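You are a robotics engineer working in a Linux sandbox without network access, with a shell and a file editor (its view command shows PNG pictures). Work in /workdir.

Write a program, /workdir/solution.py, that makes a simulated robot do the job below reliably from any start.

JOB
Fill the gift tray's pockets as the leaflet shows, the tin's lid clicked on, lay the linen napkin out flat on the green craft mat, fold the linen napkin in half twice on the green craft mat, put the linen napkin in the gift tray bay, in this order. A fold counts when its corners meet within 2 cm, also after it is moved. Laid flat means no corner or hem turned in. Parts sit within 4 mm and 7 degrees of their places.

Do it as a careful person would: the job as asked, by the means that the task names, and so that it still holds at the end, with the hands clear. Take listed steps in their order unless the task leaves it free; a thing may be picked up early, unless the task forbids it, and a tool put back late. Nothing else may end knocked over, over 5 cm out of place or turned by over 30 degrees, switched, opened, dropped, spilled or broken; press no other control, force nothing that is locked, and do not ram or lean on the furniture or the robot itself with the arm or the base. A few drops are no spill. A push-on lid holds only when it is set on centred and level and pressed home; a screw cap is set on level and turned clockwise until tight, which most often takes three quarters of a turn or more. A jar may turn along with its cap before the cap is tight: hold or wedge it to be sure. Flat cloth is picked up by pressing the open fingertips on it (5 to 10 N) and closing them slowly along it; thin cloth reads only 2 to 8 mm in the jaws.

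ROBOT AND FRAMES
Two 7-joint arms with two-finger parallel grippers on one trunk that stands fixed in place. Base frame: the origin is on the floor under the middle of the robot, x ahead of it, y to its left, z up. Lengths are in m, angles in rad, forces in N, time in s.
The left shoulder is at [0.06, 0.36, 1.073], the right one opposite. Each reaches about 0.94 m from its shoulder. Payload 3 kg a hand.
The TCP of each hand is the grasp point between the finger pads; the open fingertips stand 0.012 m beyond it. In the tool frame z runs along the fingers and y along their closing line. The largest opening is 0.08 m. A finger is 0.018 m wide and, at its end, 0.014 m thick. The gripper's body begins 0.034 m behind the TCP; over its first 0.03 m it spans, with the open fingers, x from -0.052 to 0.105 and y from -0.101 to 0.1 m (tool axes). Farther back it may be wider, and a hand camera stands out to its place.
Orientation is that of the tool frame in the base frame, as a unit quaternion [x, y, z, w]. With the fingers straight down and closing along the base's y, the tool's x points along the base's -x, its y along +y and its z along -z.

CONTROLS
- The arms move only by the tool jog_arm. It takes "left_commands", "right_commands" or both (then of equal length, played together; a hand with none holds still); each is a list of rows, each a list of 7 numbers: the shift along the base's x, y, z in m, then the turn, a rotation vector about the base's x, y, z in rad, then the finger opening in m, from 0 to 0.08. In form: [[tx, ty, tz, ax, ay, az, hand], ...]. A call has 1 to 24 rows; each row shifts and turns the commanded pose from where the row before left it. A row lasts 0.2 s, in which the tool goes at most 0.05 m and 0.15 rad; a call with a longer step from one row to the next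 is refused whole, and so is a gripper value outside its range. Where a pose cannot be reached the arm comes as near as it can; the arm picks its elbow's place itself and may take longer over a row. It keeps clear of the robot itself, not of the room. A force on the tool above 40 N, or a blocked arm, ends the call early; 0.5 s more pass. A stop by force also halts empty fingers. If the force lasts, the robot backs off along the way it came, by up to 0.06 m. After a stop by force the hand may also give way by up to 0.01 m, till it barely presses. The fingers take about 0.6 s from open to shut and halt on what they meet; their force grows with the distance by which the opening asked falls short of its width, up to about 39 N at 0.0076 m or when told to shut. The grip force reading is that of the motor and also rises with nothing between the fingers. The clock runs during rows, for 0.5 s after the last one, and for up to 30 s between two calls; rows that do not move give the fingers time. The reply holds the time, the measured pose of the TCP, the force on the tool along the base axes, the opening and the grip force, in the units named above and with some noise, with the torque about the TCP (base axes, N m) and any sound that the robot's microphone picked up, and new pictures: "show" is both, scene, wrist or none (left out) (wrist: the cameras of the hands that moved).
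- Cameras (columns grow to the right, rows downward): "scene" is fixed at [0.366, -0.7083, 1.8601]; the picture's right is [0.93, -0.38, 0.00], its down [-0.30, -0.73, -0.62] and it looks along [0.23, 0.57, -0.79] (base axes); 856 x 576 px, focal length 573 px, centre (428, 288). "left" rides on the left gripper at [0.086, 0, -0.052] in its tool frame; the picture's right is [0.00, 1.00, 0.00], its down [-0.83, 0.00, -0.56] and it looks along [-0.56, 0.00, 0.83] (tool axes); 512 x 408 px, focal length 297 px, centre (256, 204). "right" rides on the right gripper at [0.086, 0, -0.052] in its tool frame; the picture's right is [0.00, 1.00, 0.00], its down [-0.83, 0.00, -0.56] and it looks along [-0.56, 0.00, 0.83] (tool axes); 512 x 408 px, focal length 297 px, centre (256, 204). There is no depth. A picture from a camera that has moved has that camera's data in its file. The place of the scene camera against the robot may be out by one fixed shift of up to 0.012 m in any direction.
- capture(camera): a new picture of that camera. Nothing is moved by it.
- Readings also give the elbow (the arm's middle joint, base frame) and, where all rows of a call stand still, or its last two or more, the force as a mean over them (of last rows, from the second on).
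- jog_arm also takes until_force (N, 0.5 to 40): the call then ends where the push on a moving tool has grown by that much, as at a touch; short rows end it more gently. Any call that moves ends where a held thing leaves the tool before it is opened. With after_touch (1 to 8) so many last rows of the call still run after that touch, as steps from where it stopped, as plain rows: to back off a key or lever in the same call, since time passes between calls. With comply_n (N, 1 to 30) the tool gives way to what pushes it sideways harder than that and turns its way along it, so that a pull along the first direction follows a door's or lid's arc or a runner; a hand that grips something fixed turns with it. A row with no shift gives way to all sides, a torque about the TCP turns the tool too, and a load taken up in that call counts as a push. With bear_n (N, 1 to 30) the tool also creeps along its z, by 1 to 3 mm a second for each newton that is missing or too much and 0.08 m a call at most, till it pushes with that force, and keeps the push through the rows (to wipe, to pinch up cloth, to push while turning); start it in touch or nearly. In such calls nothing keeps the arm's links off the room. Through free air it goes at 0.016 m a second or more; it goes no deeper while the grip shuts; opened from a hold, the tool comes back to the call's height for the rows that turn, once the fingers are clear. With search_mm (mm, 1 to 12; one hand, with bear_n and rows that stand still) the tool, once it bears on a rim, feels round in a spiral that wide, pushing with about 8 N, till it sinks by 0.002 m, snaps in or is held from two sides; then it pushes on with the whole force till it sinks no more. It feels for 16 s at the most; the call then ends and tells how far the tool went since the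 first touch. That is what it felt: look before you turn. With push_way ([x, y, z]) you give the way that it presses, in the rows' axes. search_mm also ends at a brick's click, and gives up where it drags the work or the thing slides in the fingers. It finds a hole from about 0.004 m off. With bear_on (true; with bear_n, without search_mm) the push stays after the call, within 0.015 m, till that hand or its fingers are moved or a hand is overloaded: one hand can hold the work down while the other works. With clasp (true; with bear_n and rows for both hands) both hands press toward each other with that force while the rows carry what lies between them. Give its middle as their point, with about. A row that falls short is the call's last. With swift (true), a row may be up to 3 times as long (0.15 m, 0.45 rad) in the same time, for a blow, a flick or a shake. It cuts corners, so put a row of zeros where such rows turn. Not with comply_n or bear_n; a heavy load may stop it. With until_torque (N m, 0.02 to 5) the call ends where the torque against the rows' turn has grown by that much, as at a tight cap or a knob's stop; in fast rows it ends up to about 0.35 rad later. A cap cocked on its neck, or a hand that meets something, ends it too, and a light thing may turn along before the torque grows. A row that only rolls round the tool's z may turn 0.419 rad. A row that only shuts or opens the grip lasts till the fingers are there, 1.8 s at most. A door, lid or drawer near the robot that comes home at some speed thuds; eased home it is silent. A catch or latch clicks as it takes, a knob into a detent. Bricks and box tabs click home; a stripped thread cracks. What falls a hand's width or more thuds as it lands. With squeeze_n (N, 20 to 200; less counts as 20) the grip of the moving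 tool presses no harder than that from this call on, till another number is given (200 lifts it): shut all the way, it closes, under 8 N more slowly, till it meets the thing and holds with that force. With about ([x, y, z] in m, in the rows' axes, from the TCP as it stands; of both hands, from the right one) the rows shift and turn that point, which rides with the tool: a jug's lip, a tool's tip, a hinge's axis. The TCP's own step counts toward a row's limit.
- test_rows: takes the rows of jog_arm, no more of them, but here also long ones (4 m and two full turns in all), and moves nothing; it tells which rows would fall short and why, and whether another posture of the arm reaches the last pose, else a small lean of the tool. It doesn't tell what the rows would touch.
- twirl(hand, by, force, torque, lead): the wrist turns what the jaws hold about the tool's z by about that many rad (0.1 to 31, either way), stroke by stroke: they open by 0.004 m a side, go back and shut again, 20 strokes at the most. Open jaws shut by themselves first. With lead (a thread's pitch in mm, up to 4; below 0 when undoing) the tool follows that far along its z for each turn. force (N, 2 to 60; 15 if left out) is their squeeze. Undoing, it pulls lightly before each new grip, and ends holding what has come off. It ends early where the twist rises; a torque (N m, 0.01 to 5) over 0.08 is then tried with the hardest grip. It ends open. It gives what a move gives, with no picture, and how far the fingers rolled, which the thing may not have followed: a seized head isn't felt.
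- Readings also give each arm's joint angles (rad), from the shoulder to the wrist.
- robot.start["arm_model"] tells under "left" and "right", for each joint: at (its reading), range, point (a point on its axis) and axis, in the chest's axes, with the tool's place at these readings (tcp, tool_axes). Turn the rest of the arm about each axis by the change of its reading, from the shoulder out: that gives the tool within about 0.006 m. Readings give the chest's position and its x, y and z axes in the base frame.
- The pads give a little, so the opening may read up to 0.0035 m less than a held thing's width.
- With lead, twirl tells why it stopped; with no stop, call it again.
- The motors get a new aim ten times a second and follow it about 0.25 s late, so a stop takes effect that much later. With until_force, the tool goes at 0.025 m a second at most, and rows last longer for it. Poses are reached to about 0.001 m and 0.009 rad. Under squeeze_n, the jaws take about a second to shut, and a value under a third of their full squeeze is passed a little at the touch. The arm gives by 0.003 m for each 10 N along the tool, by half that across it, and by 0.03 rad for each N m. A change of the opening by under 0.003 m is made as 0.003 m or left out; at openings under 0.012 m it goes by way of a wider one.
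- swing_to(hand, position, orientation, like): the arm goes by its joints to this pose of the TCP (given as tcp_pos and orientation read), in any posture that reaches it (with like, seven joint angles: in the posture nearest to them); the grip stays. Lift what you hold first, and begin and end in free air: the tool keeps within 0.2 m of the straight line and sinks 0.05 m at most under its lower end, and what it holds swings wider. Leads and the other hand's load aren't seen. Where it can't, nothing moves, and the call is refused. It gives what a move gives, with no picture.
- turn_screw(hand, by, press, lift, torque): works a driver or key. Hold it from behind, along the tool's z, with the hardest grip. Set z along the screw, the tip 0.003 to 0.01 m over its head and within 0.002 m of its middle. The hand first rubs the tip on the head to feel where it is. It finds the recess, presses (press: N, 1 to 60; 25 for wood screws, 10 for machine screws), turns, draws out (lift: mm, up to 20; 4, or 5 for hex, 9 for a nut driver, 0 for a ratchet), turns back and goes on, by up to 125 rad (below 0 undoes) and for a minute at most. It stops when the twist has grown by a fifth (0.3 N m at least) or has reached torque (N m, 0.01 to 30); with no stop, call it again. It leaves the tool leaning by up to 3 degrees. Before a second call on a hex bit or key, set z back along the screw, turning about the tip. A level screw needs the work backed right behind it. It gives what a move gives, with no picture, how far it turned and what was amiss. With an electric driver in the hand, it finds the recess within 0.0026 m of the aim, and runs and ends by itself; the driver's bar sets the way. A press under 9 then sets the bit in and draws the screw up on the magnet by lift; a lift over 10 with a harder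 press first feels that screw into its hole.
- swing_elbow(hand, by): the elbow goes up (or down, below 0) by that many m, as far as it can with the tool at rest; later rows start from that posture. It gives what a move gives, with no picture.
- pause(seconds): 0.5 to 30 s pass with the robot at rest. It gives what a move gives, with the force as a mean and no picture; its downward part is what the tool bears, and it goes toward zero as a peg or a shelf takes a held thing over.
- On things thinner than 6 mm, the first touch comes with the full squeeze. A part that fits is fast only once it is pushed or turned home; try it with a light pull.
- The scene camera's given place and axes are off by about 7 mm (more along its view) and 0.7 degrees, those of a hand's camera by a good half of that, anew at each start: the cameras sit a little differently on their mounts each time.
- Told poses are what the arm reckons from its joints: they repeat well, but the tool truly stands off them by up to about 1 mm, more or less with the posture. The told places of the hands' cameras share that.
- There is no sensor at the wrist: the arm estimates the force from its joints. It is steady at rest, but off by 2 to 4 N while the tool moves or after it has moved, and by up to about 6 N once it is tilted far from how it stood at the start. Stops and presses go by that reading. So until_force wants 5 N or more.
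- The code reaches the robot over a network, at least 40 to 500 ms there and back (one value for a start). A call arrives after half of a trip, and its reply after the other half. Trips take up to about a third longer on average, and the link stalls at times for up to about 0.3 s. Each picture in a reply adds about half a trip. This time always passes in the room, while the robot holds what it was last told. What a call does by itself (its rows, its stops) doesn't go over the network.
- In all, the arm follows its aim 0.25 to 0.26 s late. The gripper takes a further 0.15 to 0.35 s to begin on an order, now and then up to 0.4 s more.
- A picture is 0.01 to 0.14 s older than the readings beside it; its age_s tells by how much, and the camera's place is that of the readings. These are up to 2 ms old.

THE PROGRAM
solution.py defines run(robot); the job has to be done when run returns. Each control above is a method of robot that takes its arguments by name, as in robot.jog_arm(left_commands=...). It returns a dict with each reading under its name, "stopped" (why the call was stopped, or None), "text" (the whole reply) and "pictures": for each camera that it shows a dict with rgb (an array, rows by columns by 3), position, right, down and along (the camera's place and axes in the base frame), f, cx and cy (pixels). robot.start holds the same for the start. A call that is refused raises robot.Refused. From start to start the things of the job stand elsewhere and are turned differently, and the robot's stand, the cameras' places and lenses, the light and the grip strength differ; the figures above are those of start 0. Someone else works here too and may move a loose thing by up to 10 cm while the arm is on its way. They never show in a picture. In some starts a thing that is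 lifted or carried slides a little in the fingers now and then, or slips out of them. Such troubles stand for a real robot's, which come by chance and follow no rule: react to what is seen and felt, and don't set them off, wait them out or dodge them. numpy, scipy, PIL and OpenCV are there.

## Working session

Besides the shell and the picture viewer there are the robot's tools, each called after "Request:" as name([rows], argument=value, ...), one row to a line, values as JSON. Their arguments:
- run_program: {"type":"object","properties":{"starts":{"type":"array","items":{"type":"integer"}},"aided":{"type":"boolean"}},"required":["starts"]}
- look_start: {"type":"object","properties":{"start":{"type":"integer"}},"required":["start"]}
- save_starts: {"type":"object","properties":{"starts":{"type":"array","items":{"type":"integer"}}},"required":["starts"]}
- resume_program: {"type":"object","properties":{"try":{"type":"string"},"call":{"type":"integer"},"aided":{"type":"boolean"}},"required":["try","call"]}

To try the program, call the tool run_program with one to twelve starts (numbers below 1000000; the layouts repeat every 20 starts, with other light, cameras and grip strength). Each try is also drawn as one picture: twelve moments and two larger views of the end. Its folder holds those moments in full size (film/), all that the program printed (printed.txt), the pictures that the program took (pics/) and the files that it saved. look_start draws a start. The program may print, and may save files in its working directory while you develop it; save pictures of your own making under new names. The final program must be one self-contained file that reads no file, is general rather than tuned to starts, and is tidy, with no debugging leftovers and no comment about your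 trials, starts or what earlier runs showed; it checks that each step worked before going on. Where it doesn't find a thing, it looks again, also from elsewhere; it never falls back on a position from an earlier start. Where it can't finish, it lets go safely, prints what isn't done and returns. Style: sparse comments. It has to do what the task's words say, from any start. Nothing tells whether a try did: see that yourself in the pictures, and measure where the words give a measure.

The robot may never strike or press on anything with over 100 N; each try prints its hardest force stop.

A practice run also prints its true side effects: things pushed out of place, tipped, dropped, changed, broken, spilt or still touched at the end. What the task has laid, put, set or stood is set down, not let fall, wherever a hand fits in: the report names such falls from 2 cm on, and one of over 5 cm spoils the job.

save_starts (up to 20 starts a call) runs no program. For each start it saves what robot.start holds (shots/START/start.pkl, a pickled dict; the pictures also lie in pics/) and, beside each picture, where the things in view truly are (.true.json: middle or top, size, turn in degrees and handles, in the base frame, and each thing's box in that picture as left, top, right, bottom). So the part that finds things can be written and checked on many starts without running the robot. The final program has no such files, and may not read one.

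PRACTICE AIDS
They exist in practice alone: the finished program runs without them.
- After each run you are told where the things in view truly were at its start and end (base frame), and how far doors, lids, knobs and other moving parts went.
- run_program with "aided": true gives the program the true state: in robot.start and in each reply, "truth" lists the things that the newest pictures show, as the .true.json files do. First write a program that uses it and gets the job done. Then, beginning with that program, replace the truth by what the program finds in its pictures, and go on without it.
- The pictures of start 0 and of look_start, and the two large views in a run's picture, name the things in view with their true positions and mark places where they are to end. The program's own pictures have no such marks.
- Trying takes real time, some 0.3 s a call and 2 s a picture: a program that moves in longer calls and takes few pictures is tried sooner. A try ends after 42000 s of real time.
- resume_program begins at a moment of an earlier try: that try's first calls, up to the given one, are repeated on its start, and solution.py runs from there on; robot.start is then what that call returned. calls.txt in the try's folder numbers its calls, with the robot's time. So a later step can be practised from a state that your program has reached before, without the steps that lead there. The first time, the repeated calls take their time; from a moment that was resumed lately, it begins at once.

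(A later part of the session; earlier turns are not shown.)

```bash
cd /workdir && cat src/see_cloth.py && cat src/cloth.py
```

```text
# ---------------------------------------------------------------- seeing the mat and the napkin

MAT = 0.742
SIDE = 0.335


def redness(rgb):
    light = np.log(cv2.GaussianBlur(rgb.astype(np.float32), (0, 0), 0.8) + 4)
    return light[..., 0] - light[..., 1]


def grown(mask, by):
    return cv2.dilate(mask.astype(np.uint8), cv2.getStructuringElement(cv2.MORPH_ELLIPSE, (2 * by + 1,) * 2)) > 0


def biggest(mask, weight=None):
    labels, count = ndimage.label(mask)
    if not count:
        return mask
    return labels == 1 + np.argmax(ndimage.sum(mask if weight is None else weight, labels, range(1, count + 1)))


def hidden(view):
    """Pixels behind the hand's own fingers or at the picture's border."""
    mask = np.ones(view.size[::-1], np.uint8)
    mask[3:-3, 3:-3] = 0
    axes = np.array([[0, 1, 0], [-0.829, 0, -0.559], [-0.559, 0, 0.829]])
    for side in (-1, 1):
        box = np.array([[x, side * (view.opening / 2 + y), z] for x in (-0.013, 0.013) for y, z in
                        ((-0.002, 0.014), (0.018, 0.014), (-0.002, -0.034), (0.036, -0.034))])
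        q = (box - CAMERA_AT) @ axes.T
        pixels = q[:, :2] / q[:, 2:] * view.f + view.centre
        cv2.fillConvexPoly(mask, cv2.convexHull(np.int32(pixels)), 1)
    return mask > 0


class Frame:
    """A level rectangle: local x points away from the robot, local y to its left."""

    def __init__(self, centre, yaw, half):
        self.centre, self.yaw, self.half = np.asarray(centre, float), yaw, np.asarray(half, float)
        self.axes = np.array([heading(yaw), across(heading(yaw))])

    def local(self, xy):
        return (np.asarray(xy, float)[..., :2] - self.centre) @ self.axes.T

    def world(self, xy):
        return self.centre + np.asarray(xy, float) @ self.axes

    def holds(self, xy, margin=0.0):
        return np.all(np.abs(self.local(xy)) <= self.half - margin, axis=-1)


def enclosing(points):
    """The smallest Frame round the points."""
    yaw = wrap(np.radians(cv2.minAreaRect(np.float32(points) * 1000)[2]), np.pi / 2)
    turned = Frame((0, 0), yaw, (0, 0))
    low, high = turned.local(points).min(0), turned.local(points).max(0)
    return Frame(turned.world((low + high) / 2), yaw, (high - low) / 2)


def green_area(views):
    chart = Chart((0.7, 0.3), np.array([0.55, 0.75]), 0.003)
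    green = sum(chart.draw(v, np.float32((redness(v.rgb) < -0.17) & (v.rgb[..., 1] > 0.97 * v.rgb[..., 2])), MAT) for v in views)
    green = biggest(ndimage.binary_opening(green > 0.5, iterations=2))
    return enclosing(chart.xy[green]) if green.sum() > 1000 else None


def napkin_pixels(view, mat):
    red = redness(view.rgb)
    sure = ndimage.binary_opening(red > 0.56, iterations=1)
    if sure.sum() < 150:
        return None
    level = np.median(red[biggest(sure)])
    sure = ndimage.binary_opening(red > level - 0.17, iterations=1)
    grid = np.stack(np.meshgrid(np.arange(view.size[0]), np.arange(view.size[1])), -1)
    over_mat = mat.holds(view.on_plane(grid, MAT), 0.012)
    mask = sure | (over_mat & (red > level - 0.55)) | (grown(sure, 2) & (red > level - 0.28))
    return ndimage.binary_fill_holes(biggest(mask, sure))


class Corner:
    """A tip of an outline with the directions and straight lengths of its two edges."""

    def __init__(self, tip, edges, lengths, blunt):
        self.tip, self.edges, self.lengths, self.blunt = tip, edges, lengths, blunt
        self.angle = np.degrees(np.arccos(np.clip(edges[0] @ edges[1], -1, 1)))
        self.inward = unit(edges[0] + edges[1])
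        self.doubt = (abs(self.angle - 90) / 14) ** 2 + (blunt / 0.006) ** 2 + (0.03 / min(lengths)) ** 2

    def edge_toward(self, xy):
        return int(self.edges[1] @ (xy - self.tip) > self.edges[0] @ (xy - self.tip))


class Outline:
    """The napkin's outline on a level plane, in steps of 2 mm."""
    STEP = 0.002

    def __init__(self, view, mask, z):
        contour = max(cv2.findContours(cv2.resize(mask.astype(np.uint8), None, fx=2, fy=2, interpolation=cv2.INTER_NEAREST),
                                       cv2.RETR_EXTERNAL, cv2.CHAIN_APPROX_NONE)[0], key=len)[:, 0]
        cut = grown(hidden(view), 2)[contour[:, 1] // 2, contour[:, 0] // 2]
        pixels = ndimage.gaussian_filter1d((contour - 0.5) / 2, 2.0, axis=0, mode="wrap")
        points = view.on_plane(pixels, z)[:, :2]
        away = norm(points - view.pos[:2], axis=1)
        points = view.pos[:2] + (points - view.pos[:2]) * np.minimum(1, 0.9 / away)[:, None]
        path = np.r_[0, np.cumsum(norm(np.diff(points, axis=0), axis=1))]
        marks = np.arange(0, path[-1], self.STEP)
        self.points = np.stack([np.interp(marks, path, points[:, i]) for i in (0, 1)], 1)
        self.seen = np.interp(marks, path, 1.0 * (cut | (away > 0.9))) < 0.01
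        moments = cv2.moments(np.float32(self.points * 1000))
        self.area = moments["m00"] / 1e6
        self.centre = np.array([moments["m10"], moments["m01"]]) / max(moments["m00"], 1) / 1000
        self.corners = self.find_corners()

    def covers(self, xy):
        """Distance inside the outline."""
        return cv2.pointPolygonTest(np.float32(self.points * 1000), tuple(float(c) * 1000 for c in xy[:2]), True) / 1000

    def edge(self, start, way):
        """A line through the outline that leaves this index: point, direction, straight length."""
        run = (start + way * np.arange(3, min(190, len(self.points) // 2))) % len(self.points)
        points, n = self.points[run], 10
        for _ in range(4):
            middle = points[:min(n, 30)].mean(0)
            along = np.linalg.svd(points[:min(n, 30)] - middle)[2][0]
            along = along * np.sign(along @ (middle - self.points[start]) or 1)
            off = np.abs((points - middle) @ across(along)) > 0.002 + 0.06 * self.STEP * np.arange(len(run))
            n = max(int(np.argmax(np.r_[off | ~self.seen[run], True])), 4)
        return middle, along, (n + 3) * self.STEP

    def find_corners(self):
        p, corners = self.points, []
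        if len(p) < 60:
            return corners
        back, ahead = np.roll(p, 9, 0) - p, np.roll(p, -9, 0) - p
        turn = np.sign(np.sum(p[:, 0] * np.roll(p[:, 1], -1) - p[:, 1] * np.roll(p[:, 0], -1)))
        angle = np.arctan2(turn * (ahead[:, 0] * back[:, 1] - ahead[:, 1] * back[:, 0]), np.sum(back * ahead, 1)) % (2 * np.pi)
        clear = ndimage.minimum_filter1d(self.seen, 9, mode="wrap")
        for i in np.flatnonzero((angle == ndimage.minimum_filter1d(angle, 15, mode="wrap")) & (angle < 2.4) & clear):
            (p0, e0, l0), (p1, e1, l1) = self.edge(i, -1), self.edge(i, 1)
            if abs(e0 @ e1) < 0.95:
                tip = p0 + e0 * np.linalg.solve(np.array([e0, -e1]).T, p1 - p0)[0]
                blunt = norm(p - tip, axis=1).min()
                corners.append(Corner(tip if blunt < 0.008 else p[i], (e0, e1), (l0, l1), blunt))
        return corners

    def quadrangle(self):
        """The four corners of a roughly rectangular outline: near right, far right, far left, near left."""
        box = enclosing(self.points)
        local, lines = box.local(self.points), []
        for axis, side in ((1, -1), (0, 1), (1, 1), (0, -1)):
            points = self.points[(np.abs(local[:, 1 - axis]) < 0.85 * box.half[1 - axis]) & (side * local[:, axis] > box.half[axis] - 0.035)]
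            if len(points) < 20:
                return None
            vx, vy, x, y = cv2.fitLine(np.float32(points * 1000), cv2.DIST_L1, 0, 0.01, 0.001).ravel()
            lines.append(np.cross([x / 1000, y / 1000, 1], [vx, vy, 0]))
        crossings = np.cross(np.roll(lines, 1, 0), lines)
        return crossings[:, :2] / crossings[:, 2:]


# ---------------------------------------------------------------- handling the napkin

TOUCH = MAT + TIPS
BITE = 0.04
INSET = 0.009
HELD_EDGE = SIDE - 2 * BITE
SQUARE = np.pi / 2


def stance(hand, xy, yaw, floor=MAT, lean=0.0):
    """The pose that sets both fingertips down at xy, or None where it is out of reach."""
    for lean in sorted(np.radians(np.arange(-31, 23)), key=lambda a: abs(a - lean)):
        ahead = TIPS * np.sin(lean) - 0.007 * np.clip(lean / 0.1, -1, 1)
        pos = at(xy - ahead * heading(yaw), floor + TIPS * np.cos(lean) + 0.007 * abs(np.sin(lean)))
        if 0.26 < stretch(hand, pos, upright(yaw, lean)) < 0.694:
            return pos, upright(yaw, lean), lean
    return None


def splay(width, right):
    """Outward leans that keep the wrists apart over a narrow hold; both cameras face the right end."""
    if width > 0.27:
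        return dict.fromkeys(HANDS, 0.0)
    return {"right": right, "left": -np.arcsin(np.clip((0.255 - width) / 0.19 - np.sin(right), 0, 0.52))}


class Pinch:
    """Where and how a hand pinches; slide is the way it goes while it shuts."""

    def __init__(self, hand, xy, yaw, opening=BITE, slide=(0, 0), floor=MAT, lean=0.0):
        self.hand, self.xy, self.yaw, self.opening = hand, np.asarray(xy, float), yaw, opening
        self.slide = np.asarray(slide, float)
        self.pose = stance(hand, self.xy, yaw, floor, lean)

    def footprint(self):
        reach = self.opening / 2 + 0.014
        return Frame(self.xy, self.yaw, (0, 0)).world([[x, y] for x in (-0.009, 0.009) for y in (-reach, 0, reach)])


def hem_pinch(hand, corner, edge, along=0.0, turn=0.0):
    """Closes along one edge of a corner, with that edge between the fingertips."""
    e = corner.edges[edge]
    inward = across(e) * np.sign(across(e) @ corner.inward)
    xy = corner.tip + e * (BITE / 2 + 0.004 + along) + inward * INSET
    return Pinch(hand, xy, easy_yaw(hand, xy, bearing(inward), turn=turn), slide=e * 0.4 * BITE)


class Bar:
    """Cloth held taut between both hands; its angle is the bearing from the right hand to the left one."""

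    def __init__(self, rig, width=None, squared=(), leans=None):
        span = rig.pos("left") - rig.pos("right")
        self.angle, self.width = bearing(span), width or norm(span)
        self.yaws = {h: rig.yaw(h) - self.angle for h in HANDS}
        self.yaws.update({h: self.yaws[h] - wrap(self.yaws[h], SQUARE) for h in squared})
        self.leans = leans or dict.fromkeys(HANDS, 0.0)
        self.splay = 0.0 if leans else np.clip((0.285 - self.width) / 0.38, 0, 0.5)

    def places(self, xy, angle, width=None):
        return {"right": np.asarray(xy, float), "left": xy + (width or self.width) * heading(angle)}

    def station(self, xy, heights, angle, width=None):
        station = {}
        for (hand, place), z, side in zip(self.places(xy, angle, width).items(), np.broadcast_to(heights, 2), (-1, 1)):
            splay = Rot.from_rotvec(at(across(heading(angle)), 0) * side * self.splay)
            station[hand] = at(place, z), reaching(hand, at(place, z), splay * upright(angle + self.yaws[hand], self.leans[hand]))
        return station


class Napkin:
    """The work on the napkin."""

    def __init__(self, rig, tray):
        self.rig, self.tray, self.mat, self.place = rig, tray, None, None

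    # ------------------------------------------------------------ looking

    def view_from(self, xy, height, hand="left"):
        rig, xy, lean = self.rig, np.asarray(xy, float), np.radians(-20)
        yaw = float(np.clip(radial(hand, xy), -0.3, 0.3)) if hand == "left" else radial(hand, xy)
        pos = viewpoint(at(xy - heading(yaw) * height * 0.15, MAT + height), yaw, lean)
        while stretch(hand, pos, upright(yaw, lean)) > 0.68:
            pos, lean = pos - at(heading(radial(hand, pos)) * 0.015, 0), lean + 0.03
        rig.travel(*rig.route(hand, pos, yaw, lean, OPEN))
        return rig.look(hand)

    def find_mat(self, views):
        """Finds the mat and on it the napkin's place, whose origin is the corner that both arms reach."""
        mat = green_area(views)
        for _ in range(4):
            views = views + [self.view_from(np.array([0.6, 0.4]) if mat is None else mat.centre - [0.02, 0], 0.58)]
            found = green_area(views[-1:])
            mat = found if found is not None and found.half.min() > 0.255 else green_area(views)
            if mat is not None and mat.half.min() > 0.255:
                self.mat, self.place = mat, Frame(mat.world(0.014 - mat.half), mat.yaw, (0, 0))
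                while norm(self.place.world([0, SIDE - BITE]) - SHOULDER["left"][:2]) < 0.32:
                    self.place.centre = self.place.world([0.005, 0])
                log("mat", mat.centre, mat.yaw, mat.half, "origin", self.place.centre)  #DBG
                return
        raise Trouble("the mat was not found")

    def outline(self, view, z=MAT + 0.002):
        mask = napkin_pixels(view, self.mat)
        shape = None if mask is None else Outline(view, mask, z)
        if shape is not None:  #DBG
            log("outline", round(shape.area / SIDE ** 2, 3), [(c.tip.round(3).tolist(), int(c.angle), np.round(c.lengths, 2).tolist(), round(float(c.doubt), 1)) for c in shape.corners if c.doubt < 4])  #DBG
        return shape

    def survey(self, xy, height=0.44):
        for guess, above in ((xy, height), (self.mat.centre, 0.56), (self.tray.world([0.2, 0.06]), 0.5), (self.tray.centre, 0.5)):
            shape = self.outline(self.view_from(guess, above))
            if shape is not None and (shape.seen.mean() < 0.98 or norm(shape.centre - guess) > 0.12):
                shape = self.outline(self.view_from(shape.centre, height + 0.03))
            if shape is not None and shape.area > 0.004:
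                return shape
        raise Trouble("the napkin was not found")

    def peek(self, xy):
        """The right hand looks at an end that trails near xy."""
        self.move(*self.rig.route("right", at(xy, TOUCH + 0.14), radial("right", xy), None, OPEN))
        shape = self.outline(self.rig.look("right"))
        if shape is None:
            raise Trouble("the napkin's end was not seen")
        return shape

    # ------------------------------------------------------------ moves

    def move(self, *stations, **options):
        stopped = self.rig.travel(*stations, **options)
        if stopped:
            raise Trouble(f"a move ended early: {stopped}")

    def park(self):
        rig = self.rig
        pos = rig.pos("right")
        rig.travel({"right": (at(pos, max(pos[2], 0.88)),)}, *rig.route("right", at([0.40, self.tray.centre[1] - 0.3], 1.0), 0.3, 0.0))

    def fits(self, pinch):
        feet = pinch.footprint()
        return bool(pinch.pose and not self.tray.holds(feet, -0.006).any() and self.tray.local(pinch.xy)[1] > 0.03
                    and self.mat.local(feet)[:, 0].min() > -self.mat.half[0] - 0.025)

    def set_down(self, poses):
        """Lowers fingertips on to cloth; many layers may stop them early."""
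        for hand in poses:
            self.rig.settle(hand)
        self.move({h: (pose[0] + UP * 0.012, pose[1]) for h, pose in poses.items()} | {"pace": 0.03})
        for _ in range(2):
            if not self.rig.travel({h: (pose[0],) for h, pose in poses.items()} | {"pace": 0.004}):
                break

    def pinch(self, *pinches, above=0.05):
        rig = self.rig
        if any(p.pose is None for p in pinches):
            raise Trouble("the napkin is out of reach")
        for p in pinches:
            self.move(*rig.route(p.hand, p.pose[0] + UP * above, p.yaw, p.pose[2], p.opening))
        self.set_down({p.hand: p.pose for p in pinches})
        openings = [*np.arange(pinches[0].opening - 0.007, 0.012, -0.007), 0.0, 0.0]
        rig.play({p.hand: [[*(p.slide / len(openings)), 0, 0, 0, 0.02 * (-1) ** i, o] for i, o in enumerate(openings)] for p in pinches})
        rig.grip.update({p.hand: 0.0 for p in pinches})
        rig.travel({p.hand: (rig.pos(p.hand) + UP * 0.03,) for p in pinches} | {"pace": 0.015})
        if V.get("peep"):  #DBG
            [rig.look(p.hand) for p in pinches]  #DBG
        self.check(*(p.hand for p in pinches))

    def check(self, *hands):
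        for hand in hands:
            if self.rig.width(hand) < 0.001:
                raise Trouble(f"the {hand} hand holds no cloth")

    def drop(self, *hands):
        rig = self.rig
        rig.travel({h: (None, None, BITE) for h in hands} | {"rows": 4}, {h: (rig.pos(h) + UP * 0.07,) for h in hands})

    def abandon(self):
        """Sets down on the mat whatever the hands still hold."""
        rig = self.rig
        for hand in ("right", "left"):
            pos = rig.pos(hand)
            if rig.grip[hand] < 0.01 and rig.width(hand) >= 0.001:
                xy = pos[:2] if hand == "right" else self.mat.world(np.clip(self.mat.local(pos), 0.1 - self.mat.half, self.mat.half - 0.1))
                rig.travel(*rig.route(hand, at(xy, max(pos[2], TOUCH + 0.06)), rig.yaw(hand)))
                rig.travel(*rig.route(hand, at(xy, TOUCH + 0.05), rig.yaw(hand)), pace=0.03)
            self.drop(hand)
            if hand == "right":
                self.park()

    def glide(self, bar, xy, z, angle):
        """Carries the bar gently, rising first."""
        right, left = self.rig.pos("right"), self.rig.pos("left")
        start = np.r_[right[:2], angle + wrap(bearing(left - right) - angle), norm((left - right)[:2]), right[2], left[2]]
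        way = np.r_[xy, angle, bar.width, z, z] - start
        n = 4 + int(max(norm(way[:2]) + abs(way[2]) * bar.width, abs(way[2]) * 0.35, abs(way[4])) / 0.03)
        stations = []
        for t in np.arange(1, n + 1) / n:
            s = start + way * np.repeat([0.5 - 0.5 * np.cos(np.pi * t), np.sin(SQUARE * t)], (4, 2))
            stations.append(bar.station(s[:2], s[4:], s[2], s[3]))
        self.move(*stations, {"rows": 3})
        self.check(*HANDS)

    def draw(self, bar, start, end, angle, hang, low):
        """Lifts the cloth clear, then draws it out as the right hand sinks from start to end."""
        path, back = [], unit(end - start) * np.sign((end - start) @ (SHOULDER["right"][:2] - start))
        for t, z in ((0, hang + 0.04), (0.06 / norm(end - start), hang - 0.035), (0.5, (hang + low) / 2 + 0.005),
                     (1 - 0.035 / norm(end - start), low + 0.02), (1, low)):
            xy = start + t * (end - start)
            for _ in range(30):
                xy = xy if in_reach("right", at(xy, TOUCH + z)) else xy + 0.01 * back
            path.append((xy, TOUCH + z, angle))
        self.glide(bar, *path[0])
        if V.get("peep"):  #DBG
            self.rig.look("right")  #DBG
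        self.move(*(bar.station(*p) for p in path[1:]), pace=V.get("pace", 0.035))
        self.check(*HANDS)

    def release(self, bar, xy, angle, floor, shifts, opening):
        """Sets both pinches down and opens them while the hands shift."""
        poses = {}
        for hand, place in bar.places(xy, angle).items():
            pose = stance(hand, place, angle + bar.yaws[hand], floor, bar.leans[hand])
            if pose is None:
                raise Trouble("the napkin cannot be set down here")
            poses[hand] = at(place, pose[0][2]), pose[1]
        self.set_down(poses)
        ends = {h: poses[h][0] + at(shifts[h], 0) for h in HANDS}
        self.rig.travel({h: (ends[h], None, opening) for h in HANDS} | {"rows": 5})
        away = ends["left"] + [0.0, 0.15, 0.18]
        self.rig.travel({h: (ends[h] + UP * 0.05,) for h in HANDS},
                        {"left": (away, reaching("left", away, poses["left"][1])), "right": (ends["right"] + UP * 0.1,)})

    # ------------------------------------------------------------ laying it out

    def lay(self, bar):
        """Draws the napkin toward the robot and smooths the held hem down."""
        angle, end = self.mat.yaw + SQUARE, self.place.world([INSET, BITE])
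        self.draw(bar, self.place.world([0.39, BITE]), end, angle, SIDE - 0.015, 0.012)
        self.release(bar, end, angle, MAT, {"left": heading(angle) * 0.018, "right": heading(angle) * -0.018}, BITE + 0.008)

    def present(self, bar):
        """Draws the napkin away from the robot, so that its free hem comes to lie near."""
        self.draw(bar, self.place.world([-0.015, BITE + 0.015]), self.place.world([0.34, BITE + 0.015]), self.mat.yaw + SQUARE, SIDE - 0.015, 0.03)
        self.drop(*HANDS)

    def clean_hem(self, shape):
        """Pinches for two neighbouring corners, and whether the cloth lies ahead of them."""
        options = []
        for a, b in itertools.permutations(shape.corners, 2):
            line, length = unit(b.tip - a.tip), norm(b.tip - a.tip)
            turn = wrap(self.mat.yaw + SQUARE - bearing(line))
            if not (-0.7 < turn < 2.0 and SIDE - 0.05 < length < SIDE + 0.02):
                continue
            ea, eb = a.edge_toward(b.tip), b.edge_toward(a.tip)
            ahead = a.inward @ across(line) < 0
            pinches = hem_pinch("left", b, eb, turn=turn), hem_pinch("right", a, ea, turn=turn)
            crooked = np.arccos(np.clip([a.edges[ea] @ line, b.edges[eb] @ -line], -1, 1)).max()
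            doubt = a.doubt + b.doubt + ((SIDE - length) / 0.02) ** 2 + (crooked / 0.3) ** 2
            log("pair", a.tip, b.tip, round(length, 3), round(float(doubt), 1), ahead, list(map(self.fits, pinches)))  #DBG
            if doubt < 5 and ahead == (b.inward @ across(line) < 0) and all(map(self.fits, pinches)):
                options.append((doubt + 0.8 * (not ahead), pinches, ahead))
        return min(options, key=lambda o: o[0])[1:] if options else None

    def loose_end(self, shape, hint):
        """A pinch for the left hand at what looks most like a corner, with the way into the cloth."""
        options = []
        for c in shape.corners:
            for edge in (0, 1):
                score = min(c.doubt, 5) - norm(c.tip - shape.centre) / 0.04 - min(c.lengths[edge], 0.08) / 0.1
                options.append((score - 2 * (hint is not None and norm(c.tip - hint) < 0.04), hem_pinch("left", c, edge), c.inward))
        for point in shape.points[::5]:
            inward = unit(shape.centre - point)
            xy = point + 0.02 * inward
            score = 4 - norm(point - shape.centre) / 0.04 - 2 * (hint is not None and norm(point - hint) < 0.04)
            options.append((score, Pinch("left", xy, easy_yaw("left", xy, self.mat.yaw), 0.06), inward))
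        options = [o for o in options if self.fits(o[1])]
        if not options:
            raise Trouble("the napkin is out of reach")
        return min(options, key=lambda o: o[0])[1:]

    def trail(self, pinch, inward):
        """The left hand draws the cloth over the mat, so that its lowest corner trails toward the right arm."""
        rig, way = self.rig, heading(self.mat.yaw + np.radians(62))
        aims = [self.place.world(np.array([0.10, 0.08]) * t) for t in (1, 0.8, 0.6, 0.4, 0.2)]
        aim = next((a for a in aims if norm(a - SHOULDER["right"][:2]) < 0.73), aims[-1])
        self.pinch(pinch, above=0.08)
        yaw = easy_yaw("left", aim, pinch.yaw + bearing(-way) - bearing(inward), 2 * np.pi, 0.6)
        yaw = float(np.clip(yaw, -3.0, 0.7))
        poses = [at(aim + way * d, TOUCH + z) for d, z in ((-0.07, 0.49), (0.37, 0.09), (0.42, 0.08))]
        self.move({"left": (at(rig.pos("left"), TOUCH + 0.2),)}, *rig.route("left", poses[0], yaw), {"rows": 4})
        self.check("left")
        self.move(*({"left": (p, reaching("left", p, upright(yaw)))} for p in poses[1:]), pace=0.04)
        self.check("left")
        return aim

    def gather(self, shape, hint):
        """From any heap to two neighbouring corners in the hands; else gives where a corner may lie."""
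        rig = self.rig
        tag("P")  #DBG
        aim = self.trail(*self.loose_end(shape, hint))
        tag("A")  #DBG
        held, shape = rig.pos("left")[:2], self.peek(aim + [0.0, 0.02])
        seen = shape.points[shape.seen & (norm(shape.points - aim, axis=1) < 0.3)]
        end = seen[np.argmax(norm(seen - held, axis=1))] if len(seen) else aim
        hang = norm(end - held)
        log("hang", hang)  #DBG
        grips = [(c.doubt - c.lengths[e] / 0.1, hem_pinch("right", c, e, np.clip(c.lengths[e] - 0.05, 0.03, V["along"]), 0.7))
                 for c in shape.corners for e in (0, 1) if c.doubt < 2.5 and c.lengths[e] > 0.06 and norm(c.tip - held) > max(hang - 0.03, 0.385)]
        grips = [g for g in grips if self.fits(g[1])]
        if not grips:
            self.abandon()
            return end
        self.pinch(min(grips, key=lambda g: g[0])[1])
        tag("S3")  #DBG
        angle = self.mat.yaw + np.radians(105)
        aims = [self.place.world([0.06, y]) for y in np.arange(0.15, 0.02, -0.01)]
        aim = next((a for a in aims if norm(a - SHOULDER["right"][:2]) < 0.75), aims[-1])
        bar, way = Bar(rig), -across(heading(angle))
        start = aim - heading(angle) * (bar.width - 0.185) - way * 0.06
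        self.draw(bar, start, start + way * 0.25, angle, 0.25, 0.07)
        self.drop("right")
        tag("D")  #DBG
        held, shape = rig.pos("left")[:2], self.peek(aim)
        tips = [c for c in shape.corners if 0.24 < norm(c.tip - held) < 0.34 and c.doubt < 4 and norm(c.tip - aim) < 0.15]
        grips = [(c.doubt + c.tip @ way / 0.03, hem_pinch("right", c, c.edge_toward(held), turn=0.7)) for c in tips]
        grips = [g for g in grips if self.fits(g[1])]
        if not grips:
            raise Trouble("no second corner came free")
        self.pinch(min(grips, key=lambda g: g[0])[1])
        tag("S4")  #DBG
        self.lay(Bar(rig, float(np.clip(norm(rig.pos("left") - rig.pos("right")), HELD_EDGE, 0.28)), ["right"]))
        return None

    def is_flat(self, shape):
        quad = shape.quadrangle()
        if quad is None:
            return False
        sides = norm(quad - np.roll(quad, 1, 0), axis=1)
        dent = max(abs(cv2.pointPolygonTest(np.float32(quad * 1000), tuple(map(float, p * 1000)), True)) for p in shape.points) / 1000
        log("flat?", sides, dent, shape.area / SIDE ** 2)  #DBG
        return sides.min() > SIDE - 0.016 and dent < 0.01 and shape.area > 0.94 * SIDE ** 2 and self.mat.holds(quad, -0.008).all()

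    def flatten(self, guess):
        hint, lays = None, 0
        for _ in range(V["rounds"]):
            tag("o")  #DBG
            shape = self.survey(guess)
            status()  #DBG
            if self.is_flat(shape):
                return shape
            hem, guess = self.clean_hem(shape) if lays < 3 else None, self.place.world([0.17, 0.19])
            try:
                if hem:
                    tag("L" if hem[1] else "R")  #DBG
                    lays += 1
                    self.pinch(*hem[0])
                    (self.lay if hem[1] else self.present)(Bar(self.rig, HELD_EDGE, HANDS))
                else:
                    lays, hint = 0, self.gather(shape, hint)
                self.park()
            except Trouble as trouble:
                log("TROUBLE", trouble); print("!" + TAG[0], end=" ")  #DBG
                self.abandon()
        raise Trouble("the napkin could not be laid flat")

    # ------------------------------------------------------------ folding

    def take_crease(self, right, left):
        """Pinches the two hems at the ends of a crease."""
        line = unit(left - right)
        leans = splay(norm(left - right) - 2 * V["inset"] - 0.007, np.radians(12))
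        self.pinch(*(Pinch(h, xy, bearing(line), V["bite"], lean=leans[h], floor=MAT + V["press"]) for h, xy in
                     (("left", left - line * V["inset"]), ("right", right + line * V["inset"]))))
        bar = Bar(self.rig, leans=leans)
        bar.width += V["taut"]
        self.glide(bar, self.rig.pos("right")[:2], TOUCH + 0.19, bar.angle)
        return bar

    def drape(self, bar, end, angle, way, floor):
        """Lays the doubled cloth down behind its crease and tips the crease over."""
        self.draw(bar, end - way * (0.18 + V["drag"]), end, angle, SIDE / 2 - 0.012, floor - MAT + 0.014)
        self.release(bar, end, angle, floor, dict.fromkeys(HANDS, way * V["tip"]), 0.035)
```

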